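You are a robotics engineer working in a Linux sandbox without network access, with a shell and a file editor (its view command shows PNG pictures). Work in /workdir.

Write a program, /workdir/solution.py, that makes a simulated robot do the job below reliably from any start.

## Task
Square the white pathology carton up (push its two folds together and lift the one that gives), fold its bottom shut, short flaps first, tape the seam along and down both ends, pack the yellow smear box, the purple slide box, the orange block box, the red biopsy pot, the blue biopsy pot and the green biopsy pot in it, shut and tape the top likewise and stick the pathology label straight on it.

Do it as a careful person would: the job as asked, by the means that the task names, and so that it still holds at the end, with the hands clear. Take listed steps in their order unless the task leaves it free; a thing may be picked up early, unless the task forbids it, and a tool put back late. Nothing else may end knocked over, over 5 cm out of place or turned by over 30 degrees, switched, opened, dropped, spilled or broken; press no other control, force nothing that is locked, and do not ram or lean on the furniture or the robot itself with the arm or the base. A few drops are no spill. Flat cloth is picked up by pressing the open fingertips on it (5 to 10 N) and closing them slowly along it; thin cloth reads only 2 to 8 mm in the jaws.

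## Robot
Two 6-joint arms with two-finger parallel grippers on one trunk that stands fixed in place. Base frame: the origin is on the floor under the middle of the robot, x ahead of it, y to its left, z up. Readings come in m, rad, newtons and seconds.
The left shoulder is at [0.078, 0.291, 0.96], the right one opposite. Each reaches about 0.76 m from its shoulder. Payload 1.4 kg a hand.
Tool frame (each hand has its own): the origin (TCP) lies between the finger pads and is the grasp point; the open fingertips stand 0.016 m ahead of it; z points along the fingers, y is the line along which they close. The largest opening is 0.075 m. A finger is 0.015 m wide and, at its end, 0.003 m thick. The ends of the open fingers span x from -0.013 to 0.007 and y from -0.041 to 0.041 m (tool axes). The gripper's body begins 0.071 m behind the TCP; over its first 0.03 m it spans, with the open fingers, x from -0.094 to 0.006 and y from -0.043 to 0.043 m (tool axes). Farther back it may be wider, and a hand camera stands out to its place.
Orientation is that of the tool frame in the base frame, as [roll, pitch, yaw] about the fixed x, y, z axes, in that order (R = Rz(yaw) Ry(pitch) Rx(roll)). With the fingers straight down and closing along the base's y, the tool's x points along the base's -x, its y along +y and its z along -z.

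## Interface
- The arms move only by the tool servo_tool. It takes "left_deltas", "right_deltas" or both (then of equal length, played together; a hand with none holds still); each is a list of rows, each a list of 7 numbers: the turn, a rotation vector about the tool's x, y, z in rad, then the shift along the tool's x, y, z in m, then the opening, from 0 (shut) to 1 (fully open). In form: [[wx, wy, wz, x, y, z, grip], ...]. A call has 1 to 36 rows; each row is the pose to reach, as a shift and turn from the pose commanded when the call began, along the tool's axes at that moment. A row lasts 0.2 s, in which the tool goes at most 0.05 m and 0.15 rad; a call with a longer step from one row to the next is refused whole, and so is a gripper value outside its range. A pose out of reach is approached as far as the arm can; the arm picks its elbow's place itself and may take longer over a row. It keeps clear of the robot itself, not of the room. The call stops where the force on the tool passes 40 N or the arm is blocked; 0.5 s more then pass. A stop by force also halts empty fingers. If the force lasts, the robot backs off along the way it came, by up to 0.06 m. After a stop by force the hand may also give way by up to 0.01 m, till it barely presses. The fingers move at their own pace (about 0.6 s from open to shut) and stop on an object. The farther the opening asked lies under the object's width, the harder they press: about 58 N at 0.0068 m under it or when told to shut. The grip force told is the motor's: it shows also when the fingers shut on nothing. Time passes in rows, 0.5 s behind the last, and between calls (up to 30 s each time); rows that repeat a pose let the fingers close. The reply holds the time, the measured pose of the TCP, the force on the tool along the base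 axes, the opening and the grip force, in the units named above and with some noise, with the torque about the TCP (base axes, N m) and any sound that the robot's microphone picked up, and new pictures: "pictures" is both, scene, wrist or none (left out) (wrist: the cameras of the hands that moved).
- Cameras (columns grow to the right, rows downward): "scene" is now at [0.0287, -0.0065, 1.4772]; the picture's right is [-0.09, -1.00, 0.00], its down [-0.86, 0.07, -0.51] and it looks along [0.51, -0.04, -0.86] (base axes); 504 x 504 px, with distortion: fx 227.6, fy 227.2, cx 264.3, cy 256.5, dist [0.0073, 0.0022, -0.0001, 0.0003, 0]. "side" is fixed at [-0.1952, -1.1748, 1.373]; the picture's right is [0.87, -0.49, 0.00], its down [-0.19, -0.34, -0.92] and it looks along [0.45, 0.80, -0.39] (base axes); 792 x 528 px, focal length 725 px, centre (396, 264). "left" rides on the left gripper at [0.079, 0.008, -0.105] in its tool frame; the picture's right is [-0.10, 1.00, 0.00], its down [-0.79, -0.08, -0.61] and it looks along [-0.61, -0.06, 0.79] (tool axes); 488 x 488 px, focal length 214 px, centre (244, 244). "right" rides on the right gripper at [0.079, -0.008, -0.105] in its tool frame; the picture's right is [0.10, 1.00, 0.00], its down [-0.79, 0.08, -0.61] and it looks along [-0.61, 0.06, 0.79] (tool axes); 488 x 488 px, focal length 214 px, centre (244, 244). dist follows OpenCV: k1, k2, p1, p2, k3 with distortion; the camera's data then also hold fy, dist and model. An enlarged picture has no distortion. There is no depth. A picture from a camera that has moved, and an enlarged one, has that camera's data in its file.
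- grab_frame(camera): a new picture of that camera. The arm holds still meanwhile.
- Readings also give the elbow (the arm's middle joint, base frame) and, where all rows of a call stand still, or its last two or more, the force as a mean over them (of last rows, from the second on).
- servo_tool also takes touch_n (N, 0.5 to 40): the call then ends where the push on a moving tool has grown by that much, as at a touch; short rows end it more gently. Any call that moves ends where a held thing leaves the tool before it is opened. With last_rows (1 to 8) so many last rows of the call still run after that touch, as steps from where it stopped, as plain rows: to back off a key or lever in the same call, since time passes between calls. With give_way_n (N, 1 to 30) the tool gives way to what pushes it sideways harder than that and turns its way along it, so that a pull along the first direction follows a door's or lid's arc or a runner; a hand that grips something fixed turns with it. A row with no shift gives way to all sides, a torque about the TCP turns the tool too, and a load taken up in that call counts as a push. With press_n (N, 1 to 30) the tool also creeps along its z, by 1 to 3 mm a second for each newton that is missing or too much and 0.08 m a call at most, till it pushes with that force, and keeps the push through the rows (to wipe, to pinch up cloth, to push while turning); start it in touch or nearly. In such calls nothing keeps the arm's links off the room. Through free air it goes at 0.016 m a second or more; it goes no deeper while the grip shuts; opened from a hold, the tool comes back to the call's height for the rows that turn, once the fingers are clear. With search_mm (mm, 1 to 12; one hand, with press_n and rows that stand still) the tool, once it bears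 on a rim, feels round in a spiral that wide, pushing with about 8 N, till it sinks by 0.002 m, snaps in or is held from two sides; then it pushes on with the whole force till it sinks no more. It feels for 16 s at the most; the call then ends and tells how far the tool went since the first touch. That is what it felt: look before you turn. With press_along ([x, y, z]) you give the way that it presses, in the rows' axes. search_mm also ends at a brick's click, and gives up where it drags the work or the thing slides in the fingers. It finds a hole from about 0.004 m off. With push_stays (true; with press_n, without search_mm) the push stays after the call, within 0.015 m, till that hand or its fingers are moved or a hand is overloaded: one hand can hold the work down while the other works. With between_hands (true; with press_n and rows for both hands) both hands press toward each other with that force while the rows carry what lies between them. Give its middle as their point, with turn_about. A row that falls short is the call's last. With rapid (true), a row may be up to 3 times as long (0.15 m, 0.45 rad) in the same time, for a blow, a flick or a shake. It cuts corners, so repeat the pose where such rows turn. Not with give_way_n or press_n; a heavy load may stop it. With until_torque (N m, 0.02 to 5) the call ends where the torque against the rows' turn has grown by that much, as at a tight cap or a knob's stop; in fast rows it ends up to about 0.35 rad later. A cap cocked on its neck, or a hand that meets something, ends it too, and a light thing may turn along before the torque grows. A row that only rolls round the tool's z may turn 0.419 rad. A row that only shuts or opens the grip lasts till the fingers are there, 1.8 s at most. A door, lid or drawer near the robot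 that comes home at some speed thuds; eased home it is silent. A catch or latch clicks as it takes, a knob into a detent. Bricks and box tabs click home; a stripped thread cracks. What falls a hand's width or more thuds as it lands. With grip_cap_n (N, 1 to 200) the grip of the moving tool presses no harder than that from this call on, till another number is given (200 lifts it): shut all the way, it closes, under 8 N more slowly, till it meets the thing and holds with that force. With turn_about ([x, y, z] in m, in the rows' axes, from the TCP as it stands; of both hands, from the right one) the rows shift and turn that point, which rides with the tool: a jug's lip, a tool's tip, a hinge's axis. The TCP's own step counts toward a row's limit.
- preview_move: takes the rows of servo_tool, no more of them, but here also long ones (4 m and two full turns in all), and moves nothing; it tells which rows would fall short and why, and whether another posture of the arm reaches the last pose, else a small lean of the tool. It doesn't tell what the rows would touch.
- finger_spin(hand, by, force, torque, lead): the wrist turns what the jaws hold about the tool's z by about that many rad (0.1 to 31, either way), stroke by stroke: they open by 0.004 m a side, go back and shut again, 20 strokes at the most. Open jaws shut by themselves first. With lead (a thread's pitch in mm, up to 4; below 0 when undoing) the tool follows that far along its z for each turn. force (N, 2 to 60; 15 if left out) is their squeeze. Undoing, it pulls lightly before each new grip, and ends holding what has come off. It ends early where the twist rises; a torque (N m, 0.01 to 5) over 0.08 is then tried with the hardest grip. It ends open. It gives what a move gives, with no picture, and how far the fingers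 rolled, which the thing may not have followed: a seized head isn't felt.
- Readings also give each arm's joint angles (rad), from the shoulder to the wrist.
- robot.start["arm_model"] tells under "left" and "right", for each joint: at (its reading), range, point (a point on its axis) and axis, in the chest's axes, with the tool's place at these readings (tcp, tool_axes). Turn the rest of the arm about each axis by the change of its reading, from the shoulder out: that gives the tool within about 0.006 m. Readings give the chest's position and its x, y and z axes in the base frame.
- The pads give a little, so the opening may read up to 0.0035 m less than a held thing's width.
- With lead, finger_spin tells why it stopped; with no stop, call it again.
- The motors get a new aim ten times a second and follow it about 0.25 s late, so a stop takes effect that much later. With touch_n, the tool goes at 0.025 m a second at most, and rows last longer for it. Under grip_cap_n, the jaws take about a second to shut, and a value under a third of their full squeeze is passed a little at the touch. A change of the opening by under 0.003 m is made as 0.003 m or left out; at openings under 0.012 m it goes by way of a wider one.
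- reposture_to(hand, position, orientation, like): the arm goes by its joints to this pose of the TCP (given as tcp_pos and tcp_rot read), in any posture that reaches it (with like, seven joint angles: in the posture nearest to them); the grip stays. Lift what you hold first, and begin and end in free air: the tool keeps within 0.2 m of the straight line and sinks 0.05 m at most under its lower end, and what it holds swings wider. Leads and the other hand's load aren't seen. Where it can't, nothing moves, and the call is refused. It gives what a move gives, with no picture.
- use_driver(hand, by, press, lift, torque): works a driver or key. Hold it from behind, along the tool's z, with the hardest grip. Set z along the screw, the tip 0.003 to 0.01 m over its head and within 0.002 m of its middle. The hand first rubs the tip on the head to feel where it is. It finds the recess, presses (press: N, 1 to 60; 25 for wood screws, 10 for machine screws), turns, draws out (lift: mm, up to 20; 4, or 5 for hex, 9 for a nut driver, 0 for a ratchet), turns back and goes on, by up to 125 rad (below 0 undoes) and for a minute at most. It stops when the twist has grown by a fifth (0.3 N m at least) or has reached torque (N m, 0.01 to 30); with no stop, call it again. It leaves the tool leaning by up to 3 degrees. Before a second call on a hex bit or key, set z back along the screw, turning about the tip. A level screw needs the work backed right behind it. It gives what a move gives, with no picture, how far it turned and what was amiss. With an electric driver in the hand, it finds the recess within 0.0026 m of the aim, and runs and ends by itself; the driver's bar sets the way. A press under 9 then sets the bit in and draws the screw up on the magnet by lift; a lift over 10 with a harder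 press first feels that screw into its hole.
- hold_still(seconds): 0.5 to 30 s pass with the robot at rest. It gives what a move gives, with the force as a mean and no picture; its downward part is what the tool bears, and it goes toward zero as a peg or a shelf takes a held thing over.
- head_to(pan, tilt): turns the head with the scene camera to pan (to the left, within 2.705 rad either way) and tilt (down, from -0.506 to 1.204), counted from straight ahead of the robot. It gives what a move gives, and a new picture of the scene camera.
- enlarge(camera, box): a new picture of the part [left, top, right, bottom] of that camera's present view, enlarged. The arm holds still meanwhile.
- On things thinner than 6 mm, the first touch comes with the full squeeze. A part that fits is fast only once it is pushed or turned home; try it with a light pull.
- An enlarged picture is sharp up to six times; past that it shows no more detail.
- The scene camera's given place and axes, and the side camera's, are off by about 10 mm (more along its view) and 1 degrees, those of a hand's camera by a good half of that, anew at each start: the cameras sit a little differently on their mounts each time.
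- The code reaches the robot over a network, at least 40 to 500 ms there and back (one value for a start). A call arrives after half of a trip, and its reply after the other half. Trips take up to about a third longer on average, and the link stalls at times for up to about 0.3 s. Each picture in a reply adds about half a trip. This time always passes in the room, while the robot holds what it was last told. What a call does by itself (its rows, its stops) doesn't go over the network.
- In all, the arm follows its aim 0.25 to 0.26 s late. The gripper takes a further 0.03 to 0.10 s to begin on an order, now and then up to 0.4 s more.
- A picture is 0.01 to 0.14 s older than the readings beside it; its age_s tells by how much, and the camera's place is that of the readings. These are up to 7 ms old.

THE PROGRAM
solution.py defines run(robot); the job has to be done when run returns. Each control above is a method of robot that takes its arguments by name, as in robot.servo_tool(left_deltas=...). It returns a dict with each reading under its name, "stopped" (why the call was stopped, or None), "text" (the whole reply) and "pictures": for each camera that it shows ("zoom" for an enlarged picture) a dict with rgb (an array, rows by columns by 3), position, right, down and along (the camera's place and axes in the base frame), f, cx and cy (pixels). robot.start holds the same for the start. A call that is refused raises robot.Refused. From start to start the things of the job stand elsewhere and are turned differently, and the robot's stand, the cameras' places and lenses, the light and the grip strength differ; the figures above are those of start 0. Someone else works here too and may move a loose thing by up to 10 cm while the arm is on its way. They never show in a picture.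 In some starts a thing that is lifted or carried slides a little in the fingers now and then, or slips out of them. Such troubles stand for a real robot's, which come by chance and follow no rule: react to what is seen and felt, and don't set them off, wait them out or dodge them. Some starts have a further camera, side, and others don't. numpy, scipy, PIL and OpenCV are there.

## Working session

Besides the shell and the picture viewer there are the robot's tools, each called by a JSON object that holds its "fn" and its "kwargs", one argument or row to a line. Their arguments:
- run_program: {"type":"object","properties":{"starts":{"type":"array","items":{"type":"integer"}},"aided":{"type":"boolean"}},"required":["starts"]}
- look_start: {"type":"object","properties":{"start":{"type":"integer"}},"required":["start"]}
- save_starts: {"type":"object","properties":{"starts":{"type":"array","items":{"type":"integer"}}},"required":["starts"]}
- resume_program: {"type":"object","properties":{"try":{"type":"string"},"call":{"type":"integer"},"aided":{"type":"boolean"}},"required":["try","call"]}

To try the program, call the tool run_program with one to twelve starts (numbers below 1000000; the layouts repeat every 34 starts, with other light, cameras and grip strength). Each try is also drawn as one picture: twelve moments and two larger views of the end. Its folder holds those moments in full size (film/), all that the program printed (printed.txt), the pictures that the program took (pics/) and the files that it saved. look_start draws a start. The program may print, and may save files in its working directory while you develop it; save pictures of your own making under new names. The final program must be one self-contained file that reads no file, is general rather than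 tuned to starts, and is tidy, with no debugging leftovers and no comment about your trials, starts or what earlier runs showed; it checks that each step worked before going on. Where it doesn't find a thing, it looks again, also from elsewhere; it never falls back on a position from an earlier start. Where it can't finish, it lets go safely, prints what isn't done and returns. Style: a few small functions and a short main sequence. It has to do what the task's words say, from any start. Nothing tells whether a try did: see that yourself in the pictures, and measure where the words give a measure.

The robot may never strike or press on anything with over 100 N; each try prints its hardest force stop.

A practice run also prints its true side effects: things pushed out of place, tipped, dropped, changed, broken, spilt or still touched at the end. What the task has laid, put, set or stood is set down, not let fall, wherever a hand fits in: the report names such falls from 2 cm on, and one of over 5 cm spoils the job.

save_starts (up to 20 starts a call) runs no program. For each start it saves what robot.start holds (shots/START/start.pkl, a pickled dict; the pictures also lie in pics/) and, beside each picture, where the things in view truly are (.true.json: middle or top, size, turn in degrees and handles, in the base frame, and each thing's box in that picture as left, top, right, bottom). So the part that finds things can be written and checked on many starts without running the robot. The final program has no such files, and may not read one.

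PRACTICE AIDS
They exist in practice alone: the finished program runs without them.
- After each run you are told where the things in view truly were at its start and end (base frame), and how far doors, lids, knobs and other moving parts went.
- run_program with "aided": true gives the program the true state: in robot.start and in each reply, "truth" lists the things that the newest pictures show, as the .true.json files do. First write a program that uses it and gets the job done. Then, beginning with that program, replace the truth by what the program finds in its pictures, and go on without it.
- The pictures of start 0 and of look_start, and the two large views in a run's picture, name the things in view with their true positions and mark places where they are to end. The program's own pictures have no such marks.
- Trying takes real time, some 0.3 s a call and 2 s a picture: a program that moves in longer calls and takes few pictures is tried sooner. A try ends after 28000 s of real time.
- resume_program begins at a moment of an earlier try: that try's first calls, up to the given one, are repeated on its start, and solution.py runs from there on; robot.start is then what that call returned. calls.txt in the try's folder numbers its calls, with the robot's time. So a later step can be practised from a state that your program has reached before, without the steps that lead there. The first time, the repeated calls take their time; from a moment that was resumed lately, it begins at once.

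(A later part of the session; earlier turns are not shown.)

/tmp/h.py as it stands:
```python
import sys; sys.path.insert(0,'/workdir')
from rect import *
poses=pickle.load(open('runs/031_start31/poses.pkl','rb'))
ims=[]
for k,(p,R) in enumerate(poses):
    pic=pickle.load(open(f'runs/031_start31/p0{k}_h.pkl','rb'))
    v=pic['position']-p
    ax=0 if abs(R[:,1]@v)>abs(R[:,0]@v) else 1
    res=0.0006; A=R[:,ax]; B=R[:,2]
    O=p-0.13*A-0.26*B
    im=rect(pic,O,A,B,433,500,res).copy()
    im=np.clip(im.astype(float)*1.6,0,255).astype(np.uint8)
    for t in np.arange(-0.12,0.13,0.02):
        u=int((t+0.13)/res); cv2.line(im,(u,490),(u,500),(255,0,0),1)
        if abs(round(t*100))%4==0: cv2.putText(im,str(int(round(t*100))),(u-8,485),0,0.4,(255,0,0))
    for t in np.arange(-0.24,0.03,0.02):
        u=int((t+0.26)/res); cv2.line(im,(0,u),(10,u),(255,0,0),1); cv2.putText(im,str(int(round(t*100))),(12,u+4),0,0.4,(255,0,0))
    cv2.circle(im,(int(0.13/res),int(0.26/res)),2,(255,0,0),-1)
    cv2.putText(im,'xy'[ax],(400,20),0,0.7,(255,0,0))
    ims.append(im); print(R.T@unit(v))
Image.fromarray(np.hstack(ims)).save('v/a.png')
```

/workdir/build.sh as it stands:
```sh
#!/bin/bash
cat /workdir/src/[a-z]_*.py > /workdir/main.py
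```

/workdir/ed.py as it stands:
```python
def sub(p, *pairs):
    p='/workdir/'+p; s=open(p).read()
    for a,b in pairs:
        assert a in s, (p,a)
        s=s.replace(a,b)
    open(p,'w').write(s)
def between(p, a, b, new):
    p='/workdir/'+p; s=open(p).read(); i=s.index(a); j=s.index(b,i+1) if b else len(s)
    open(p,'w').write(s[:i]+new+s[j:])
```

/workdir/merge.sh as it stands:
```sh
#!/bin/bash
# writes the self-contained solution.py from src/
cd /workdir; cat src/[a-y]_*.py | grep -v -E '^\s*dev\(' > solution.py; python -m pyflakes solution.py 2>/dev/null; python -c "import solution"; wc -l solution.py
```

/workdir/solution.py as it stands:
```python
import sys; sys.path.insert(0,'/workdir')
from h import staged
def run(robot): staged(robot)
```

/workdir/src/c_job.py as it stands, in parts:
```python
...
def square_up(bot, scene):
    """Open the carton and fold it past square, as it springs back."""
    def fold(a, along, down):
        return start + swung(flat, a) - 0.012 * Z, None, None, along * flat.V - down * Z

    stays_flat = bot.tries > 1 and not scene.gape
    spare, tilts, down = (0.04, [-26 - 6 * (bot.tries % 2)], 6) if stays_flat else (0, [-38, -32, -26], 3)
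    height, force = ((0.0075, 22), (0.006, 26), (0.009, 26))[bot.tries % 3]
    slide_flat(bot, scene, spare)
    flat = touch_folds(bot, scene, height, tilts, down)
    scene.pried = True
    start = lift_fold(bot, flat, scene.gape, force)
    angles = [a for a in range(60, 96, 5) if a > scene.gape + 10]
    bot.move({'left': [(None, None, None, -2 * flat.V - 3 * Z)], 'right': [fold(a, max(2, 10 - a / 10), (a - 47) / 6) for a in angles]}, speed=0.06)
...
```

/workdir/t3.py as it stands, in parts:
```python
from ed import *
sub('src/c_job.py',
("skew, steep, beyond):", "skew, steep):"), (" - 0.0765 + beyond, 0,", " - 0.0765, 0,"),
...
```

```bash
cd /workdir && cp safe_134.py solution.py; for d in runs/140_*; do echo == $d; grep -E "touch|a6 F|RETRY|FAIL|== square|NOTE" $d/log.txt | cut -c1-190 | tail -14; done
```

```text
== runs/140_start1007
   touch 0.366 0.002 0.742 0.749 -24.326 [ 0.457 -0.056 -8.178] 0.0
   a6 F8 slip1 z12   a8 F11 slip2 z18   a10 F14 slip2 z24   a11 F16 slip2 z29   a11 F19 slip2 z29   a11 F22 slip2 z30   a16 F20 slip2 z45   a22 F15 slip1 z59   a29 F12 slip1 z72   a37 F9 sli
== square 214
== runs/140_start1041
   touch 0.367 0.001 0.743 0.748 -24.326 [ 0.456 -0.056 11.676] -0.0
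   a6 F8 slip1 z15   a8 F11 slip1 z19   a10 F14 slip2 z26   a11 F16 slip3 z28   a11 F19 slip3 z31   a11 F22 slip4 z34   a16 F20 slip3 z44   a22 F15 slip1 z57   a29 F12 slip0 z71   a37 F9 sli
== square 207
== runs/140_start1060
   touch 0.361 0.003 0.741 0.747 -24.327 [  0.458  -0.004 -14.085] 0.0
   a6 F8 slip1 z10   a8 F11 slip1 z16   a10 F14 slip1 z23   a11 F16 slip3 z26   a11 F19 slip3 z27   a11 F22 slip3 z27   a16 F20 slip3 z48   a22 F15 slip1 z60   a29 F12 slip-0 z72   a37 F9 sl
== square 264
== runs/140_start1061
   touch 0.364 0.002 0.742 0.747 -24.326 [0.447 0.011 2.642] 0.0
   a6 F8 slip-0 z9   a8 F11 slip0 z15   a10 F14 slip1 z22   a11 F16 slip1 z26   a11 F19 slip1 z28   a11 F22 slip1 z28   a16 F20 slip1 z42   a22 F15 slip-1 z53   a29 F12 slip-2 z68   a37 F9 s
== square 212
== runs/140_start1062
   touch 0.368 -0.001 0.744 0.748 -24.326 [ 0.442 -0.067 22.085] -0.0
   a6 F8 slip1 z15   a8 F11 slip1 z17   a10 F14 slip0 z23   a11 F16 slip0 z28   a11 F19 slip1 z28   a11 F22 slip1 z29   a16 F20 slip-3 z37   a22 F15 slip-7 z51   a29 F12 slip-12 z66   a37 F9
   touch 0.369 0.001 0.744 0.746 -29.865 [ 0.44  -0.07  23.018] -0.0
   a6 F8 slip2 z13   a8 F11 slip1 z17   a10 F14 slip1 z24   a11 F18 slip1 z28   a11 F21 slip1 z29   a11 F24 slip1 z29   a16 F20 slip1 z42   a22 F15 slip-0 z53   a29 F12 slip-1 z68   a37 F9 s
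== square 303
== runs/140_start1063
   touch 0.367 0.0 0.741 0.749 -24.326 [ 0.422 -0.066  0.503] 0.0
   a6 F8 slip0 z12   a8 F11 slip0 z18   a10 F14 slip0 z24   a11 F16 slip-0 z27   a11 F19 slip0 z29   a11 F22 slip-0 z31   a16 F20 slip-1 z42   a22 F15 slip-2 z54   a29 F12 slip-2 z70   a37 F
== square 262
== runs/140_start1075
   touch 0.368 0.001 0.743 0.748 -24.326 [ 0.455 -0.032 13.45 ] 0.0
   a6 F8 slip1 z13   a8 F11 slip1 z20   a10 F14 slip1 z24   a11 F16 slip1 z27   a11 F19 slip1 z30   a11 F22 slip3 z33   a16 F20 slip2 z44   a22 F15 slip-0 z56   a29 F12 slip-1 z71   a37 F9 s
== square 209
== runs/140_start1077
   touch 0.366 -0.0 0.743 0.749 -24.326 [ 0.51  -0.085 25.36 ] 0.0
   a6 F8 slip1 z16   a7 F11 slip0 z19   a9 F13 slip2 z26   a11 F16 slip3 z31   a11 F18 slip3 z35   a11 F21 slip3 z36   a16 F20 slip3 z48   a22 F15 slip1 z62   a29 F12 slip1 z76   a37 F9 slip
== square 229
```

```bash
cd /workdir && python - <<'E'
from ed import *
sub('src/c_job.py',('stays_flat = bot.tries > 1 and not scene.gape','stays_flat = bot.tries > 0 and not scene.gape'))
E
./build.sh; ./merge.sh; diff safe_134.py solution.py; python -c "import solution"; cp solution.py safe_141.py
```

```text
2321 solution.py
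1351,1353c1351,1353
< def slide_flat(bot, scene):
<     """Press on the flat carton with both hands and slide it to where they can get at its folds."""
<     needs = np.vstack([patch(0.1, 0.16), grid([-0.03, 0.015], [0.198, -0.208], [0])])
---
> def slide_flat(bot, scene, spare):
>     """Press on the flat carton with both hands and slide it to where they can get at its folds, with room to spare at the left one."""
>     needs = np.vstack([patch(0.1, 0.16), grid([-0.03, 0.015], [0.198 + spare, 0.198, -0.208], [0])])
1384c1384
< def touch_folds(bot, scene, height):
---
> def touch_folds(bot, scene, height, tilts, down):
1389,1390c1389,1390
<         frames = {tilt: turn(np.radians(tilt) * flat.U) @ lean(flat.U, flat.V, 20) for tilt in (-38, -32, -26, 16)}
<         tilt = max((-38, -32, -26), key=lambda tilt: bot.leeway('left', [(flat.at(0, 0.197, 0.003), frames[tilt])], 0, ['carton']) - tilt / 2500)
---
>         frames = {tilt: turn(np.radians(tilt) * flat.U) @ lean(flat.U, flat.V, 20) for tilt in (*tilts, 16)}
>         tilt = max(tilts, key=lambda tilt: bot.leeway('left', [(flat.at(0, 0.197, 0.003), frames[tilt])], 0, ['carton']) - tilt / 2500)
1397c1397
<     bot.move({h: [pose, (None, None, None, -3 * Z)] for h, pose in at_folds(flat, 0).items()}, speed=0.03)
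---
>     bot.move({h: [pose, (None, None, None, -(down if h == 'left' else 3) * Z)] for h, pose in at_folds(flat, 0).items()}, speed=0.03)
1405c1405
<     bot.move({'left': [(None, None, None, -4 * flat.V - 2 * Z)], 'right': [(None, None, None, 4 * flat.V)]}, speed=0.03)
---
>     bot.move({'left': [(None, None, None, -4 * flat.V - (down - 1) * Z)], 'right': [(None, None, None, 4 * flat.V)]}, speed=0.03)
1436c1436,1437
<     slide_flat(bot, scene)
---
>     stays_flat = bot.tries > 0 and not scene.gape
>     spare, tilts, down = (0.04, [-26 - 6 * (bot.tries % 2)], 6) if stays_flat else (0, [-38, -32, -26], 3)
1438c1439,1440
<     flat = touch_folds(bot, scene, height)
---
>     slide_flat(bot, scene, spare)
>     flat = touch_folds(bot, scene, height, tilts, down)
```

{"fn": "run_program", "kwargs": {
  "starts": [1075,1082,1083,1084,1085,1086,1087,1088,1089,1090,1091]
}}

```text
start 1075: the program ran to its end; ended at 1733 s after 1069 calls; force stops 0; side effects: none; picture: runs/141_start1075/film.png
truly, at the start (base frame, m): white pathology carton middle [0.508, -0.013, 0.742], turned -108.0 degrees; yellow smear box middle [0.614, 0.377, 0.755], turned 122.0 degrees; white pathology carton inside top [0.465, 0.001, 0.818], turned -108.0 degrees; purple slide box middle [0.467, 0.292, 0.759], turned 123.0 degrees; orange block box middle [0.54, 0.334, 0.761], turned 116.0 degrees; red biopsy pot middle [0.419, 0.374, 0.765], turned 120.0 degrees; blue biopsy pot middle [0.492, 0.417, 0.765], turned 120.0 degrees; green biopsy pot middle [0.566, 0.459, 0.765], turned 120.0 degrees; pathology label middle [0.462, -0.538, 0.815], turned -91.0 degrees; white pathology carton back bottom flap middle [0.377, -0.129, 0.751], turned to 0.0 degrees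 (shut 90.0, open 0.0); white pathology carton front bottom flap middle [0.423, 0.014, 0.742], turned to 0.0 degrees (shut 90.0, open 0.0); white pathology carton left bottom flap middle [0.438, 0.046, 0.748], turned to 0.0 degrees (shut 90.0, open 0.0); white pathology carton back wall middle [0.462, -0.156, 0.751], turned to 178.0 degrees (shut 90.0, open 0.0); white pathology carton left wall middle [0.518, 0.02, 0.748], turned to 2.0 degrees (shut 90.0, open 0.0); white pathology carton back top flap middle [0.546, -0.183, 0.751], turned to 0.0 degrees (shut 90.0, open 0.0); white pathology carton front top flap middle [0.592, -0.04, 0.742], turned to 0.0 degrees (shut 90.0, open 0.0)
truly, at the end (base frame, m): white pathology carton middle [0.435, 0.018, 0.792], turned 90.0 degrees; yellow smear box middle [0.479, 0.023, 0.756], turned 91.0 degrees; white pathology carton inside top [0.512, 0.018, 0.748], turned 90.0 degrees; purple slide box middle [0.55, 0.015, 0.76], turned -90.0 degrees; orange block box middle [0.481, 0.095, 0.764], turned -90.0 degrees; red biopsy pot middle [0.546, 0.084, 0.768], turned -92.0 degrees; blue biopsy pot middle [0.545, -0.046, 0.768], turned 101.0 degrees; green biopsy pot middle [0.479, -0.054, 0.768], turned -49.0 degrees; pathology label middle [0.478, 0.017, 0.845], turned 1.0 degrees; label feeder middle [0.488, -0.539, 0.777], turned -91.0 degrees; specimen tray middle [0.52, 0.369, 0.746], turned 120.0 degrees; red tape gun middle [0.513, -0.355, 0.769], turned -5.0 degrees
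truly, parts that move: white pathology carton back bottom flap turns from 90 (shut) to 0 (open) degrees: 0 at the start, -20.6 to 90.3 on the way, 90 at the end; white pathology carton front bottom flap turns from 90 (shut) to 0 (open) degrees: 0 at the start, -1.3 to 90.3 on the way, 90 at the end; white pathology carton left bottom flap turns from 90 (shut) to 0 (open) degrees: 0 at the start, 0 to 148.7 on the way, 89.7 at the end; white pathology carton back wall turns from 90 (shut) to 0 (open) degrees: 178 at the start, 45 to 178 on the way, 91.1 at the end; white pathology carton left wall turns from 90 (shut) to 0 (open) degrees: 2 at the start, 2 to 135 on the way, 88.9 at the end; white pathology carton back top flap turns from 90 (shut) to 0 (open) degrees: 0 at the start, -0.1 to 90.3 on the way, 90.2 at the end; white pathology carton front top flap turns from 90 (shut) to 0 (open) degrees: 0 at the start, -11.7 to 90.3 on the way, 90.2 at the end; white pathology carton left top flap turns from 90 (shut) to 0 (open) degrees: 0 at the start, -3.4 to 130 on the way, 89.9 at the end
Done.

start 1082: the program ran to its end; ended at 2177 s after 1174 calls; force stops 0; side effects: none; picture: runs/141_start1082/film.png
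truly, at the start (base frame, m): white pathology carton middle [0.457, 0.053, 0.742], turned -84.0 degrees; yellow smear box middle [0.582, 0.41, 0.755], turned 136.0 degrees; white pathology carton inside top [0.413, 0.049, 0.818], turned -84.0 degrees; purple slide box middle [0.459, 0.292, 0.759], turned 137.0 degrees; orange block box middle [0.521, 0.351, 0.761], turned 130.0 degrees; red biopsy pot middle [0.394, 0.361, 0.765], turned 134.0 degrees; blue biopsy pot middle [0.455, 0.42, 0.765], turned 134.0 degrees; green biopsy pot middle [0.516, 0.478, 0.765], turned 134.0 degrees; pathology label middle [0.466, -0.449, 0.815], turned -107.0 degrees; white pathology carton back bottom flap middle [0.384, -0.105, 0.751], turned to 0.0 degrees (shut 90.0, open 0.0); white pathology carton front bottom flap middle [0.369, 0.044, 0.742], turned to 0.0 degrees (shut 90.0, open 0.0); white pathology carton right bottom flap middle [0.392, -0.14, 0.744], turned to -0.0 degrees (shut 90.0, open 0.0); white pathology carton left bottom flap middle [0.369, 0.079, 0.748], turned to 0.0 degrees (shut 90.0, open 0.0); white pathology carton back wall middle [0.472, -0.096, 0.751], turned to 178.0 degrees (shut 90.0, open 0.0); white pathology carton right wall middle [0.476, -0.131, 0.744], turned to 2.0 degrees (shut 90.0, open 0.0); white pathology carton left wall middle [0.454, 0.088, 0.748], turned to 2.0 degrees (shut 90.0, open 0.0)
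truly, at the end (base frame, m): white pathology carton middle [0.429, 0.014, 0.792], turned 88.0 degrees; yellow smear box middle [0.473, 0.01, 0.758], turned -90.0 degrees; white pathology carton inside top [0.506, 0.01, 0.748], turned 88.0 degrees; purple slide box middle [0.545, 0.008, 0.762], turned -92.0 degrees; orange block box middle [0.475, 0.09, 0.764], turned -89.0 degrees; red biopsy pot middle [0.544, 0.083, 0.768], turned -81.0 degrees; blue biopsy pot middle [0.535, -0.059, 0.768], turned -28.0 degrees; green biopsy pot middle [0.468, -0.057, 0.768], turned 100.0 degrees; pathology label middle [0.472, 0.008, 0.845], turned -2.0 degrees; label feeder middle [0.49, -0.456, 0.777], turned -107.0 degrees; specimen tray middle [0.493, 0.38, 0.746], turned 134.0 degrees
truly, parts that move: white pathology carton back bottom flap turns from 90 (shut) to 0 (open) degrees: 0 at the start, -16.2 to 90.3 on the way, 90 at the end; white pathology carton front bottom flap turns from 90 (shut) to 0 (open) degrees: 0 at the start, 0 to 90.3 on the way, 90 at the end; white pathology carton right bottom flap turns from 90 (shut) to 0 (open) degrees: -0 at the start, -0 to 141.8 on the way, 89.7 at the end; white pathology carton left bottom flap turns from 90 (shut) to 0 (open) degrees: 0 at the start, 0 to 145.5 on the way, 89.7 at the end; white pathology carton back wall turns from 90 (shut) to 0 (open) degrees: 178 at the start, 45 to 178 on the way, 90.7 at the end; white pathology carton right wall turns from 90 (shut) to 0 (open) degrees: 2 at the start, 2 to 135 on the way, 89.3 at the end; white pathology carton left wall turns from 90 (shut) to 0 (open) degrees: 2 at the start, 2 to 135 on the way, 89.3 at the end; white pathology carton left top flap turns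 from 90 (shut) to 0 (open) degrees: 0 at the start, -1.7 to 130 on the way, 89.9 at the end
pack has not worked: stopped in row 6 (left hand): the held thing left the tool; the commanded pose is now the measured one.
Done.

start 1083: the program ran to its end; ended at 1721 s after 1091 calls; force stops 0; side effects: none; picture: runs/141_start1083/film.png
truly, at the start (base frame, m): white pathology carton middle [0.508, 0.015, 0.742], turned -85.0 degrees; yellow smear box middle [0.425, 0.199, 0.755], turned 9.0 degrees; white pathology carton inside top [0.464, 0.011, 0.818], turned -85.0 degrees; purple slide box middle [0.403, 0.367, 0.759], turned 10.0 degrees; orange block box middle [0.414, 0.283, 0.761], turned 4.0 degrees; red biopsy pot middle [0.497, 0.379, 0.765], turned 7.0 degrees; blue biopsy pot middle [0.509, 0.295, 0.765], turned 7.0 degrees; green biopsy pot middle [0.52, 0.211, 0.765], turned 7.0 degrees; pathology label middle [0.537, -0.508, 0.815], turned -103.0 degrees; white pathology carton front bottom flap middle [0.42, 0.007, 0.742], turned to 0.0 degrees (shut 90.0, open 0.0); white pathology carton left bottom flap middle [0.42, 0.042, 0.748], turned to 0.0 degrees (shut 90.0, open 0.0); white pathology carton back bottom flap middle [0.432, -0.142, 0.751], turned to 0.0 degrees (shut 90.0, open 0.0); white pathology carton right bottom flap middle [0.439, -0.177, 0.744], turned to -0.0 degrees (shut 90.0, open 0.0); white pathology carton left wall middle [0.505, 0.05, 0.748], turned to 2.0 degrees (shut 90.0, open 0.0); white pathology carton back wall middle [0.521, -0.135, 0.751], turned to 178.0 degrees (shut 90.0, open 0.0); white pathology carton right wall middle [0.524, -0.17, 0.744], turned to 2.0 degrees (shut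 90.0, open 0.0)
truly, at the end (base frame, m): white pathology carton middle [0.438, 0.008, 0.792], turned 94.0 degrees; yellow smear box middle [0.474, 0.005, 0.757], turned 95.0 degrees; white pathology carton inside top [0.514, 0.014, 0.748], turned 94.0 degrees; purple slide box middle [0.547, 0.014, 0.76], turned 95.0 degrees; orange block box middle [0.471, 0.086, 0.764], turned 98.0 degrees; blue biopsy pot middle [0.552, -0.049, 0.768], turned 14.0 degrees; green biopsy pot middle [0.486, -0.055, 0.768], turned 2.0 degrees; pathology label middle [0.485, 0.009, 0.846], turned 4.0 degrees; label feeder middle [0.562, -0.514, 0.777], turned -103.0 degrees; specimen tray middle [0.454, 0.288, 0.746], turned 7.0 degrees; red tape gun middle [0.519, -0.337, 0.769], turned 6.0 degrees
truly, parts that move: white pathology carton front bottom flap turns from 90 (shut) to 0 (open) degrees: 0 at the start, -0.5 to 90.3 on the way, 90 at the end; white pathology carton left bottom flap turns from 90 (shut) to 0 (open) degrees: 0 at the start, 0 to 147.7 on the way, 89.7 at the end; white pathology carton back bottom flap turns from 90 (shut) to 0 (open) degrees: 0 at the start, -11.8 to 90.3 on the way, 90 at the end; white pathology carton right bottom flap turns from 90 (shut) to 0 (open) degrees: -0 at the start, -0 to 146.4 on the way, 89.7 at the end; white pathology carton left wall turns from 90 (shut) to 0 (open) degrees: 2 at the start, 2 to 135 on the way, 88.9 at the end; white pathology carton back wall turns from 90 (shut) to 0 (open) degrees: 178 at the start, 45 to 178 on the way, 91.1 at the end; white pathology carton right wall turns from 90 (shut) to 0 (open) degrees: 2 at the start, 2 to 135 on the way, 88.9 at the end; white pathology carton left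 top flap turns from 90 (shut) to 0 (open) degrees: 0 at the start, -2.7 to 130 on the way, 89.9 at the end
Done.

start 1084: the program ran to its end; ended at 1862 s after 1081 calls; force stops 0; side effects: none; picture: runs/141_start1084/film.png
truly, at the start (base frame, m): yellow smear box middle [0.458, 0.537, 0.755], turned 161.0 degrees; white pathology carton inside top [0.34, 0.17, 0.818], turned -118.0 degrees; purple slide box middle [0.397, 0.378, 0.759], turned 162.0 degrees; orange block box middle [0.427, 0.458, 0.761], turned 155.0 degrees; red biopsy pot middle [0.308, 0.412, 0.765], turned 159.0 degrees; blue biopsy pot middle [0.339, 0.492, 0.765], turned 159.0 degrees; green biopsy pot middle [0.369, 0.571, 0.765], turned 159.0 degrees; pathology label middle [0.382, -0.413, 0.815], turned -72.0 degrees; white pathology carton back wall middle [0.31, 0.016, 0.751], turned to 178.0 degrees (shut 90.0, open 0.0); white pathology carton right wall middle [0.293, -0.015, 0.744], turned to 2.0 degrees (shut 90.0, open 0.0); white pathology carton back bottom flap middle [0.231, 0.058, 0.751], turned to 0.0 degrees (shut 90.0, open 0.0); white pathology carton right bottom flap middle [0.218, 0.025, 0.744], turned to -0.0 degrees (shut 90.0, open 0.0); white pathology carton back top flap middle [0.388, -0.025, 0.751], turned to 0.0 degrees (shut 90.0, open 0.0); white pathology carton right top flap middle [0.368, -0.054, 0.744], turned to -0.0 degrees (shut 90.0, open 0.0); white pathology carton front bottom flap middle [0.301, 0.19, 0.742], turned to 0.0 degrees (shut 90.0, open 0.0); white pathology carton left wall middle [0.396, 0.18, 0.748], turned to 2.0 degrees (shut 90.0, open 0.0)
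truly, at the end (base frame, m): white pathology carton middle [0.439, 0.015, 0.792], turned 90.0 degrees; yellow smear box middle [0.48, 0.012, 0.756], turned -91.0 degrees; white pathology carton inside top [0.516, 0.015, 0.748], turned 90.0 degrees; purple slide box middle [0.551, 0.012, 0.761], turned -91.0 degrees; orange block box middle [0.489, 0.091, 0.764], turned -84.0 degrees; red biopsy pot middle [0.554, 0.091, 0.768], turned 167.0 degrees; blue biopsy pot middle [0.546, -0.048, 0.768], turned -6.0 degrees; green biopsy pot middle [0.48, -0.053, 0.768], turned -10.0 degrees; pathology label middle [0.485, 0.012, 0.845], turned 1.0 degrees; specimen tray middle [0.39, 0.472, 0.746], turned 159.0 degrees; label feeder middle [0.407, -0.406, 0.777], turned -72.0 degrees; pink patient top middle [0.607, -0.453, 0.784], its own corners (two of the hem, then the upper outer ends) [[0.616, -0.547, 0.744], [0.588, -0.443, 0.742], [0.736, -0.534, 0.752], [0.548, -0.522, 0.741]], the middle of its top edge [0.64, -0.343, 0.744], 12% lying open; red tape gun middle [0.369, -0.228, 0.769], turned -6.0 degrees
truly, parts that move: white pathology carton back wall turns from 90 (shut) to 0 (open) degrees: 178 at the start, 45 to 178 on the way, 91.2 at the end; white pathology carton right wall turns from 90 (shut) to 0 (open) degrees: 2 at the start, 2 to 135 on the way, 88.8 at the end; white pathology carton back bottom flap turns from 90 (shut) to 0 (open) degrees: 0 at the start, -12.4 to 90.3 on the way, 90 at the end; white pathology carton right bottom flap turns from 90 (shut) to 0 (open) degrees: -0 at the start, -0 to 140.4 on the way, 89.7 at the end; white pathology carton back top flap turns from 90 (shut) to 0 (open) degrees: 0 at the start, -0.3 to 90.3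 on the way, 90.2 at the end; white pathology carton right top flap turns from 90 (shut) to 0 (open) degrees: -0 at the start, -1.6 to 130 on the way, 89.9 at the end; white pathology carton front bottom flap turns from 90 (shut) to 0 (open) degrees: 0 at the start, -0.8 to 90.3 on the way, 90 at the end; white pathology carton left wall turns from 90 (shut) to 0 (open) degrees: 2 at the start, 2 to 102.8 on the way, 88.8 at the end
Done.

start 1085: the program ran to its end; ended at 2361 s after 1292 calls; force stops 1, the hardest at 40 N; side effects: none; picture: runs/141_start1085/film.png
truly, at the start (base frame, m): white pathology carton middle [0.418, -0.034, 0.742], turned -77.0 degrees; yellow smear box middle [0.347, 0.215, 0.755], turned 24.0 degrees; white pathology carton inside top [0.375, -0.044, 0.818], turned -77.0 degrees; purple slide box middle [0.283, 0.373, 0.759], turned 25.0 degrees; orange block box middle [0.315, 0.294, 0.761], turned 18.0 degrees; red biopsy pot middle [0.371, 0.408, 0.765], turned 22.0 degrees; blue biopsy pot middle [0.403, 0.33, 0.765], turned 22.0 degrees; green biopsy pot middle [0.435, 0.251, 0.765], turned 22.0 degrees; pathology label middle [0.34, -0.571, 0.815], turned -72.0 degrees; white pathology carton left bottom flap middle [0.328, -0.019, 0.748], turned to 0.0 degrees (shut 90.0, open 0.0); white pathology carton front bottom flap middle [0.332, -0.054, 0.742], turned to 0.0 degrees (shut 90.0, open 0.0); white pathology carton left wall middle [0.41, 0.0, 0.748], turned to 2.0 degrees (shut 90.0, open 0.0); specimen tray middle [0.352, 0.309, 0.746], turned 22.0 degrees; white pathology carton back bottom flap middle [0.366, -0.2, 0.751], turned to 0.0 degrees (shut 90.0, open 0.0); white pathology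 carton left top flap middle [0.493, 0.02, 0.748], turned to 0.0 degrees (shut 90.0, open 0.0); white pathology carton back wall middle [0.453, -0.18, 0.751], turned to 178.0 degrees (shut 90.0, open 0.0)
truly, at the end (base frame, m): white pathology carton middle [0.436, 0.017, 0.792], turned 91.0 degrees; yellow smear box middle [0.471, 0.021, 0.756], turned 92.0 degrees; white pathology carton inside top [0.512, 0.018, 0.748], turned 91.0 degrees; purple slide box middle [0.536, 0.025, 0.76], turned 92.0 degrees; orange block box middle [0.48, 0.094, 0.764], turned 92.0 degrees; red biopsy pot middle [0.541, 0.087, 0.768], turned 170.0 degrees; blue biopsy pot middle [0.549, -0.044, 0.768], turned 13.0 degrees; green biopsy pot middle [0.482, -0.044, 0.768], turned 12.0 degrees; pathology label middle [0.477, 0.013, 0.845], turned 1.0 degrees; label feeder middle [0.365, -0.564, 0.777], turned -72.0 degrees; red tape gun middle [0.378, -0.378, 0.769], turned -7.0 degrees; specimen tray middle [0.352, 0.309, 0.746], turned 22.0 degrees; disinfectant spray trigger middle [0.63, 0.73, 0.979], turned to -0.0 degrees (shut 0.0, open 22.0); sponge middle [0.64, 0.62, 0.82]; pink patient top middle [0.607, -0.603, 0.784], its own corners (two of the hem, then the upper outer ends) [[0.616, -0.697, 0.744], [0.588, -0.593, 0.742], [0.736, -0.684, 0.752], [0.548, -0.672, 0.741]], the middle of its top edge [0.64, -0.493, 0.744], 12% lying open; disinfectant spray middle [0.63, 0.767, 0.917], turned 0.0 degrees
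truly, parts that move: white pathology carton left bottom flap turns from 90 (shut) to 0 (open) degrees: 0 at the start, -0.2 to 145.9 on the way, 89.7 at the end; white pathology carton front bottom flap turns from 90 (shut) to 0 (open) degrees: 0 at the start, 0 to 90.3 on the way, 90 at the end; white pathology carton left wall turns from 90 (shut) to 0 (open) degrees: 2 at the start, 2 to 135 on the way, 88.8 at the end; white pathology carton back bottom flap turns from 90 (shut) to 0 (open) degrees: 0 at the start, -16.6 to 90.3 on the way, 90 at the end; white pathology carton left top flap turns from 90 (shut) to 0 (open) degrees: 0 at the start, -1.3 to 130 on the way, 89.9 at the end; white pathology carton back wall turns from 90 (shut) to 0 (open) degrees: 178 at the start, 45 to 178 on the way, 91.2 at the end; white pathology carton right bottom flap turns from 90 (shut) to 0 (open) degrees: -0 at the start, -0.9 to 146.7 on the way, 89.7 at the end; disinfectant spray trigger turns from 0 (shut) to 22 (open) degrees: -0 at the start, -0 to -0 on the way, -0 at the end
square_up has not worked: stopped in row 4 (left hand): the force on the tool passed its limit at 40 N (the readings are from after the stop); the commanded pose is now the measured one.
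square_up has not worked: the carton does not open.
Done.

start 1086: the program ran to its end; ended at 2093 s after 1047 calls; force stops 0; side effects: none; picture: runs/141_start1086/film.png
truly, at the start (base frame, m): white pathology carton middle [0.412, 0.128, 0.742], turned -106.0 degrees; yellow smear box middle [0.392, 0.362, 0.755], turned 6.0 degrees; white pathology carton inside top [0.369, 0.14, 0.818], turned -106.0 degrees; purple slide box middle [0.38, 0.531, 0.759], turned 7.0 degrees; orange block box middle [0.386, 0.446, 0.761], turned 0.0 degrees; red biopsy pot middle [0.474, 0.538, 0.765], turned 4.0 degrees; blue biopsy pot middle [0.481, 0.453, 0.765], turned 4.0 degrees; green biopsy pot middle [0.487, 0.368, 0.765], turned 4.0 degrees; pathology label middle [0.399, -0.418, 0.815], turned -82.0 degrees; white pathology carton back bottom flap middle [0.286, 0.008, 0.751], turned to 0.0 degrees (shut 90.0, open 0.0); white pathology carton right bottom flap middle [0.28, -0.027, 0.744], turned to -0.0 degrees (shut 90.0, open 0.0); white pathology carton back wall middle [0.371, -0.016, 0.751], turned to 178.0 degrees (shut 90.0, open 0.0); white pathology carton right wall middle [0.361, -0.05, 0.744], turned to 2.0 degrees (shut 90.0, open 0.0); white pathology carton front bottom flap middle [0.327, 0.152, 0.742], turned to 0.0 degrees (shut 90.0, open 0.0); white pathology carton left bottom flap middle [0.34, 0.185, 0.748], turned to 0.0 degrees (shut 90.0, open 0.0); white pathology carton back top flap middle [0.456, -0.041, 0.751], turned to 0.0 degrees (shut 90.0, open 0.0)
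truly, at the end (base frame, m): white pathology carton middle [0.436, 0.015, 0.792], turned 89.0 degrees; yellow smear box middle [0.476, 0.012, 0.756], turned 90.0 degrees; white pathology carton inside top [0.513, 0.014, 0.748], turned 89.0 degrees; purple slide box middle [0.549, 0.013, 0.762], turned 88.0 degrees; orange block box middle [0.485, 0.09, 0.764], turned 93.0 degrees; red biopsy pot middle [0.554, 0.079, 0.768], turned 96.0 degrees; blue biopsy pot middle [0.544, -0.049, 0.768], turned -15.0 degrees; green biopsy pot middle [0.482, -0.052, 0.768], turned -26.0 degrees; pathology label middle [0.477, 0.013, 0.845], turned -1.0 degrees; label feeder middle [0.425, -0.414, 0.777], turned -82.0 degrees; specimen tray middle [0.426, 0.449, 0.746], turned 4.0 degrees
truly, parts that move: white pathology carton back bottom flap turns from 90 (shut) to 0 (open) degrees: 0 at the start, -12.2 to 90.3 on the way, 90 at the end; white pathology carton right bottom flap turns from 90 (shut) to 0 (open) degrees: -0 at the start, -0 to 138.2 on the way, 89.7 at the end; white pathology carton back wall turns from 90 (shut) to 0 (open) degrees: 178 at the start, 45 to 178 on the way, 91 at the end; white pathology carton right wall turns from 90 (shut) to 0 (open) degrees: 2 at the start, 2 to 135 on the way, 89 at the end; white pathology carton front bottom flap turns from 90 (shut) to 0 (open) degrees: 0 at the start, -1.3 to 90.3 on the way, 90 at the end; white pathology carton left bottom flap turns from 90 (shut) to 0 (open) degrees: 0 at the start, 0 to 148.4 on the way, 89.7 at the end; white pathology carton back top flap turns from 90 (shut) to 0 (open) degrees: 0 at the start, -0.2 to 90.3 on the way, 90.2 at the end; white pathology carton left wall turns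 from 90 (shut) to 0 (open) degrees: 2 at the start, 2 to 135 on the way, 89 at the end
Done.

start 1087: the program ran to its end; ended at 2700 s after 1473 calls; force stops 0; side effects: none; picture: runs/141_start1087/film.png
truly, at the start (base frame, m): yellow smear box middle [0.452, 0.49, 0.755], turned -91.0 degrees; white pathology carton inside top [0.503, 0.097, 0.818], turned -123.0 degrees; purple slide box middle [0.622, 0.482, 0.759], turned -90.0 degrees; orange block box middle [0.537, 0.486, 0.761], turned -97.0 degrees; red biopsy pot middle [0.617, 0.387, 0.765], turned -93.0 degrees; blue biopsy pot middle [0.533, 0.391, 0.765], turned -93.0 degrees; green biopsy pot middle [0.448, 0.395, 0.765], turned -93.0 degrees; pathology label middle [0.469, -0.428, 0.815], turned -120.0 degrees; white pathology carton back bottom flap middle [0.383, -0.004, 0.751], turned to 0.0 degrees (shut 90.0, open 0.0); white pathology carton right bottom flap middle [0.367, -0.035, 0.744], turned to -0.0 degrees (shut 90.0, open 0.0); white pathology carton back wall middle [0.458, -0.053, 0.751], turned to 178.0 degrees (shut 90.0, open 0.0); white pathology carton right wall middle [0.438, -0.082, 0.744], turned to 2.0 degrees (shut 90.0, open 0.0); white pathology carton front bottom flap middle [0.466, 0.121, 0.742], turned to 0.0 degrees (shut 90.0, open 0.0); white pathology carton left bottom flap middle [0.488, 0.149, 0.748], turned to 0.0 degrees (shut 90.0, open 0.0); white pathology carton right top flap middle [0.509, -0.129, 0.744], turned to -0.0 degrees (shut 90.0, open 0.0); white pathology carton back top flap middle [0.532, -0.101, 0.751], turned to 0.0 degrees (shut 90.0, open 0.0)
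truly, at the end (base frame, m): white pathology carton middle [0.428, 0.019, 0.792], turned 89.0 degrees; yellow smear box middle [0.469, 0.024, 0.756], turned -91.0 degrees; white pathology carton inside top [0.505, 0.018, 0.748], turned 89.0 degrees; purple slide box middle [0.539, 0.025, 0.76], turned -87.0 degrees; orange block box middle [0.475, 0.096, 0.764], turned -93.0 degrees; red biopsy pot middle [0.538, 0.087, 0.768], turned -21.0 degrees; blue biopsy pot middle [0.535, -0.043, 0.768], turned -114.0 degrees; green biopsy pot middle [0.475, -0.051, 0.768], turned -124.0 degrees; pathology label middle [0.472, 0.018, 0.845], turned 0.0 degrees; label feeder middle [0.492, -0.441, 0.777], turned -120.0 degrees; specimen tray middle [0.535, 0.446, 0.746], turned -93.0 degrees
truly, parts that move: white pathology carton back bottom flap turns from 90 (shut) to 0 (open) degrees: 0 at the start, -22.8 to 90.3 on the way, 90 at the end; white pathology carton right bottom flap turns from 90 (shut) to 0 (open) degrees: -0 at the start, -0 to 146.8 on the way, 89.7 at the end; white pathology carton back wall turns from 90 (shut) to 0 (open) degrees: 178 at the start, 45 to 178 on the way, 91.2 at the end; white pathology carton right wall turns from 90 (shut) to 0 (open) degrees: 2 at the start, 2 to 135 on the way, 88.8 at the end; white pathology carton front bottom flap turns from 90 (shut) to 0 (open) degrees: 0 at the start, -0.8 to 90.3 on the way, 90 at the end; white pathology carton left bottom flap turns from 90 (shut) to 0 (open) degrees: 0 at the start, 0 to 148.5 on the way, 89.7 at the end; white pathology carton right top flap turns from 90 (shut) to 0 (open) degrees: -0 at the start, -4.4 to 130 on the way, 90 at the end; white pathology carton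 back top flap turns from 90 (shut) to 0 (open) degrees: 0 at the start, 0 to 90.3 on the way, 90.2 at the end
pack has not worked: the purple slide box is out of reach.
pack has not worked: the purple slide box is not in the hand.
pack has not worked: the purple slide box is out of reach.
pack has not worked: the fingers do not get down beside the purple slide box.
Done.

start 1088: the program ran to its end; ended at 2216 s after 1059 calls; force stops 0; side effects: none; picture: runs/141_start1088/film.png
truly, at the start (base frame, m): white pathology carton middle [0.516, 0.008, 0.742], turned -83.0 degrees; yellow smear box middle [0.5, 0.395, 0.755], turned -170.0 degrees; white pathology carton inside top [0.472, 0.003, 0.818], turned -83.0 degrees; purple slide box middle [0.525, 0.227, 0.759], turned -169.0 degrees; orange block box middle [0.513, 0.311, 0.761], turned -175.0 degrees; red biopsy pot middle [0.431, 0.213, 0.765], turned -172.0 degrees; blue biopsy pot middle [0.419, 0.297, 0.765], turned -172.0 degrees; green biopsy pot middle [0.406, 0.381, 0.765], turned -172.0 degrees; pathology label middle [0.476, -0.505, 0.815], turned -110.0 degrees; white pathology carton front bottom flap middle [0.428, -0.002, 0.742], turned to 0.0 degrees (shut 90.0, open 0.0); white pathology carton left bottom flap middle [0.428, 0.033, 0.748], turned to 0.0 degrees (shut 90.0, open 0.0); white pathology carton back bottom flap middle [0.445, -0.151, 0.751], turned to 0.0 degrees (shut 90.0, open 0.0); white pathology carton right bottom flap middle [0.453, -0.185, 0.744], turned to -0.0 degrees (shut 90.0, open 0.0); white pathology carton left wall middle [0.512, 0.043, 0.748], turned to 2.0 degrees (shut 90.0, open 0.0); white pathology carton back wall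 middle [0.533, -0.141, 0.751], turned to 178.0 degrees (shut 90.0, open 0.0); white pathology carton right wall middle [0.537, -0.176, 0.744], turned to 2.0 degrees (shut 90.0, open 0.0)
truly, at the end (base frame, m): white pathology carton middle [0.435, 0.014, 0.792], turned 90.0 degrees; yellow smear box middle [0.48, 0.011, 0.758], turned -90.0 degrees; white pathology carton inside top [0.512, 0.014, 0.748], turned 90.0 degrees; purple slide box middle [0.546, 0.02, 0.76], turned -89.0 degrees; orange block box middle [0.483, 0.088, 0.764], turned -84.0 degrees; red biopsy pot middle [0.55, 0.087, 0.768], turned -20.0 degrees; blue biopsy pot middle [0.542, -0.05, 0.768], turned -167.0 degrees; green biopsy pot middle [0.474, -0.052, 0.768], turned 159.0 degrees; pathology label middle [0.481, 0.009, 0.845], turned 1.0 degrees; label feeder middle [0.5, -0.514, 0.777], turned -110.0 degrees; specimen tray middle [0.473, 0.305, 0.746], turned -171.0 degrees
truly, parts that move: white pathology carton front bottom flap turns from 90 (shut) to 0 (open) degrees: 0 at the start, -0.1 to 90.3 on the way, 90 at the end; white pathology carton left bottom flap turns from 90 (shut) to 0 (open) degrees: 0 at the start, 0 to 148.4 on the way, 89.7 at the end; white pathology carton back bottom flap turns from 90 (shut) to 0 (open) degrees: 0 at the start, -13.6 to 90.3 on the way, 90 at the end; white pathology carton right bottom flap turns from 90 (shut) to 0 (open) degrees: -0 at the start, -0 to 145.6 on the way, 89.7 at the end; white pathology carton left wall turns from 90 (shut) to 0 (open) degrees: 2 at the start, 2 to 135 on the way, 88.8 at the end; white pathology carton back wall turns from 90 (shut) to 0 (open) degrees: 178 at the start, 45 to 178 on the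 way, 91.2 at the end; white pathology carton right wall turns from 90 (shut) to 0 (open) degrees: 2 at the start, 2 to 135 on the way, 88.8 at the end; white pathology carton left top flap turns from 90 (shut) to 0 (open) degrees: 0 at the start, -1.3 to 130 on the way, 89.9 at the end
Done.

start 1089: the program ran to its end; ended at 2098 s after 1099 calls; force stops 0; side effects: none; picture: runs/141_start1089/film.png
truly, at the start (base frame, m): white pathology carton middle [0.445, 0.088, 0.742], turned -6.0 degrees; yellow smear box middle [0.59, 0.422, 0.755], turned 119.0 degrees; white pathology carton inside top [0.44, 0.043, 0.818], turned -6.0 degrees; purple slide box middle [0.438, 0.346, 0.759], turned 120.0 degrees; orange block box middle [0.514, 0.384, 0.761], turned 113.0 degrees; red biopsy pot middle [0.396, 0.43, 0.765], turned 117.0 degrees; blue biopsy pot middle [0.472, 0.468, 0.765], turned 117.0 degrees; green biopsy pot middle [0.548, 0.506, 0.765], turned 117.0 degrees; pathology label middle [0.49, -0.444, 0.815], turned -85.0 degrees; white pathology carton left bottom flap middle [0.401, 0.007, 0.748], turned to 0.0 degrees (shut 90.0, open 0.0); white pathology carton front bottom flap middle [0.436, -0.001, 0.742], turned to 0.0 degrees (shut 90.0, open 0.0); white pathology carton left wall middle [0.41, 0.091, 0.748], turned to 2.0 degrees (shut 90.0, open 0.0); white pathology carton left top flap middle [0.418, 0.176, 0.748], turned to 0.0 degrees (shut 90.0, open 0.0); white pathology carton front top flap middle [0.454, 0.176, 0.742], turned to 0.0 degrees (shut 90.0, open 0.0); white pathology carton back bottom flap middle [0.585, -0.016, 0.751], turned to 0.0 degrees (shut 90.0, open 0.0); white pathology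 carton back wall middle [0.594, 0.072, 0.751], turned to 178.0 degrees (shut 90.0, open 0.0)
truly, at the end (base frame, m): white pathology carton middle [0.436, 0.019, 0.792], turned 90.0 degrees; yellow smear box middle [0.478, 0.024, 0.756], turned 90.0 degrees; white pathology carton inside top [0.512, 0.019, 0.748], turned 90.0 degrees; purple slide box middle [0.552, 0.017, 0.76], turned -89.0 degrees; orange block box middle [0.482, 0.096, 0.764], turned -88.0 degrees; red biopsy pot middle [0.548, 0.086, 0.768], turned -94.0 degrees; blue biopsy pot middle [0.547, -0.045, 0.768], turned 82.0 degrees; green biopsy pot middle [0.476, -0.049, 0.768], turned -55.0 degrees; pathology label middle [0.478, 0.016, 0.846], turned 1.0 degrees; label feeder middle [0.516, -0.442, 0.777], turned -85.0 degrees; specimen tray middle [0.496, 0.419, 0.746], turned 117.0 degrees
truly, parts that move: white pathology carton left bottom flap turns from 90 (shut) to 0 (open) degrees: 0 at the start, 0 to 148.8 on the way, 89.7 at the end; white pathology carton front bottom flap turns from 90 (shut) to 0 (open) degrees: 0 at the start, -0.4 to 90.3 on the way, 90 at the end; white pathology carton left wall turns from 90 (shut) to 0 (open) degrees: 2 at the start, 2 to 135 on the way, 88.9 at the end; white pathology carton left top flap turns from 90 (shut) to 0 (open) degrees: 0 at the start, -1.6 to 130 on the way, 89.9 at the end; white pathology carton front top flap turns from 90 (shut) to 0 (open) degrees: 0 at the start, -11.8 to 90.3 on the way, 90.2 at the end; white pathology carton back bottom flap turns from 90 (shut) to 0 (open) degrees: 0 at the start, -17.7 to 90.3 on the way, 90 at the end; white pathology carton back wall turns from 90 (shut) to 0 (open) degrees: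 178 at the start, 45 to 178 on the way, 91.1 at the end; white pathology carton back top flap turns from 90 (shut) to 0 (open) degrees: 0 at the start, -0.3 to 90.3 on the way, 90.2 at the end
Done.

start 1090: the program ran to its end; ended at 1881 s after 1095 calls; force stops 0; side effects: none; picture: runs/141_start1090/film.png
truly, at the start (base frame, m): white pathology carton middle [0.47, 0.022, 0.742], turned -79.0 degrees; yellow smear box middle [0.437, 0.246, 0.755], turned 28.0 degrees; white pathology carton inside top [0.426, 0.013, 0.818], turned -79.0 degrees; purple slide box middle [0.362, 0.398, 0.759], turned 29.0 degrees; orange block box middle [0.399, 0.322, 0.761], turned 22.0 degrees; red biopsy pot middle [0.447, 0.44, 0.765], turned 26.0 degrees; blue biopsy pot middle [0.484, 0.364, 0.765], turned 26.0 degrees; green biopsy pot middle [0.522, 0.288, 0.765], turned 26.0 degrees; pathology label middle [0.455, -0.513, 0.815], turned -99.0 degrees; white pathology carton left bottom flap middle [0.379, 0.04, 0.748], turned to 0.0 degrees (shut 90.0, open 0.0); white pathology carton front bottom flap middle [0.383, 0.004, 0.742], turned to 0.0 degrees (shut 90.0, open 0.0); white pathology carton back bottom flap middle [0.412, -0.143, 0.751], turned to 0.0 degrees (shut 90.0, open 0.0); white pathology carton left wall middle [0.463, 0.056, 0.748], turned to 2.0 degrees (shut 90.0, open 0.0); white pathology carton right bottom flap middle [0.423, -0.176, 0.744], turned to -0.0 degrees (shut 90.0, open 0.0); specimen tray middle [0.435, 0.34, 0.746], turned 26.0 degrees; white pathology carton back wall middle [0.499, -0.125, 0.751], turned to 178.0 degrees (shut 90.0, open 0.0)
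truly, at the end (base frame, m): white pathology carton middle [0.437, 0.017, 0.792], turned 90.0 degrees; yellow smear box middle [0.475, 0.022, 0.756], turned 92.0 degrees; white pathology carton inside top [0.514, 0.018, 0.748], turned 90.0 degrees; purple slide box middle [0.545, 0.025, 0.76], turned 92.0 degrees; orange block box middle [0.482, 0.094, 0.764], turned 91.0 degrees; red biopsy pot middle [0.549, 0.088, 0.768], turned 172.0 degrees; blue biopsy pot middle [0.546, -0.045, 0.768], turned 10.0 degrees; green biopsy pot middle [0.48, -0.047, 0.768], turned 15.0 degrees; pathology label middle [0.481, 0.016, 0.845], turned 1.0 degrees; label feeder middle [0.481, -0.517, 0.777], turned -99.0 degrees; specimen tray middle [0.435, 0.34, 0.746], turned 26.0 degrees; red tape gun middle [0.483, -0.334, 0.769], turned 13.0 degrees
truly, parts that move: white pathology carton left bottom flap turns from 90 (shut) to 0 (open) degrees: 0 at the start, 0 to 148 on the way, 89.7 at the end; white pathology carton front bottom flap turns from 90 (shut) to 0 (open) degrees: 0 at the start, -1.5 to 90.3 on the way, 90 at the end; white pathology carton back bottom flap turns from 90 (shut) to 0 (open) degrees: 0 at the start, -24.3 to 90.3 on the way, 90 at the end; white pathology carton left wall turns from 90 (shut) to 0 (open) degrees: 2 at the start, 2 to 135 on the way, 88.8 at the end; white pathology carton right bottom flap turns from 90 (shut) to 0 (open) degrees: -0 at the start, -0 to 145.6 on the way, 89.7 at the end; white pathology carton back wall turns from 90 (shut) to 0 (open) degrees: 178 at the start, 45 to 178 on the way, 91.2 at the end; white pathology carton left top flap turns from 90 (shut) to 0 (open) degrees: 0 at the start, -0.9 to 130 on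 the way, 89.9 at the end; white pathology carton front top flap turns from 90 (shut) to 0 (open) degrees: 0 at the start, -11.1 to 90.3 on the way, 90.2 at the end
Done.

start 1091: the program ran to its end; ended at 1956 s after 1073 calls; force stops 0; side effects: none; picture: runs/141_start1091/film.png
truly, at the start (base frame, m): white pathology carton middle [0.448, 0.057, 0.742], turned -98.0 degrees; yellow smear box middle [0.36, 0.284, 0.755], turned -15.0 degrees; white pathology carton inside top [0.404, 0.064, 0.818], turned -98.0 degrees; purple slide box middle [0.41, 0.447, 0.759], turned -14.0 degrees; orange block box middle [0.385, 0.366, 0.761], turned -21.0 degrees; red biopsy pot middle [0.5, 0.419, 0.765], turned -17.0 degrees; blue biopsy pot middle [0.476, 0.338, 0.765], turned -17.0 degrees; green biopsy pot middle [0.451, 0.257, 0.765], turned -17.0 degrees; pathology label middle [0.495, -0.456, 0.815], turned -106.0 degrees; white pathology carton back bottom flap middle [0.338, -0.078, 0.751], turned to 0.0 degrees (shut 90.0, open 0.0); white pathology carton front bottom flap middle [0.36, 0.07, 0.742], turned to 0.0 degrees (shut 90.0, open 0.0); white pathology carton left bottom flap middle [0.369, 0.104, 0.748], turned to 0.0 degrees (shut 90.0, open 0.0); white pathology carton back wall middle [0.426, -0.091, 0.751], turned to 178.0 degrees (shut 90.0, open 0.0); white pathology carton left wall middle [0.453, 0.092, 0.748], turned to 2.0 degrees (shut 90.0, open 0.0); white pathology carton back top flap middle [0.514, -0.104, 0.751], turned to 0.0 degrees (shut 90.0, open 0.0); white pathology carton front top flap middle [0.536, 0.044, 0.742], turned to 0.0 degrees (shut 90.0, open 0.0)
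truly, at the end (base frame, m): white pathology carton middle [0.434, 0.025, 0.792], turned 90.0 degrees; yellow smear box middle [0.475, 0.026, 0.758], turned 91.0 degrees; white pathology carton inside top [0.51, 0.025, 0.748], turned 90.0 degrees; purple slide box middle [0.542, 0.025, 0.762], turned 89.0 degrees; orange block box middle [0.477, 0.1, 0.764], turned 96.0 degrees; red biopsy pot middle [0.547, 0.094, 0.768], turned 134.0 degrees; blue biopsy pot middle [0.542, -0.037, 0.768], turned -19.0 degrees; green biopsy pot middle [0.475, -0.042, 0.768], turned -29.0 degrees; pathology label middle [0.476, 0.021, 0.845], turned 1.0 degrees; label feeder middle [0.52, -0.464, 0.777], turned -106.0 degrees; specimen tray middle [0.423, 0.354, 0.746], turned -17.0 degrees; red tape gun middle [0.471, -0.28, 0.769], turned 3.0 degrees
truly, parts that move: white pathology carton back bottom flap turns from 90 (shut) to 0 (open) degrees: 0 at the start, -14.4 to 90.3 on the way, 90 at the end; white pathology carton front bottom flap turns from 90 (shut) to 0 (open) degrees: 0 at the start, -0.3 to 90.3 on the way, 90 at the end; white pathology carton left bottom flap turns from 90 (shut) to 0 (open) degrees: 0 at the start, 0 to 148.3 on the way, 89.7 at the end; white pathology carton back wall turns from 90 (shut) to 0 (open) degrees: 178 at the start, 45 to 178 on the way, 90.9 at the end; white pathology carton left wall turns from 90 (shut) to 0 (open) degrees: 2 at the start, 2 to 135 on the way, 89.1 at the end; white pathology carton back top flap turns from 90 (shut) to 0 (open) degrees: 0 at the start, -0.5 to 90.3 on the way, 90.2 at the end; white pathology carton front top flap turns from 90 (shut) to 0 (open) degrees: 0 at the start, -9.6 to 90.3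 on the way, 90.2 at the end; white pathology carton left top flap turns from 90 (shut) to 0 (open) degrees: 0 at the start, -1.9 to 130 on the way, 89.9 at the end
Done.
```

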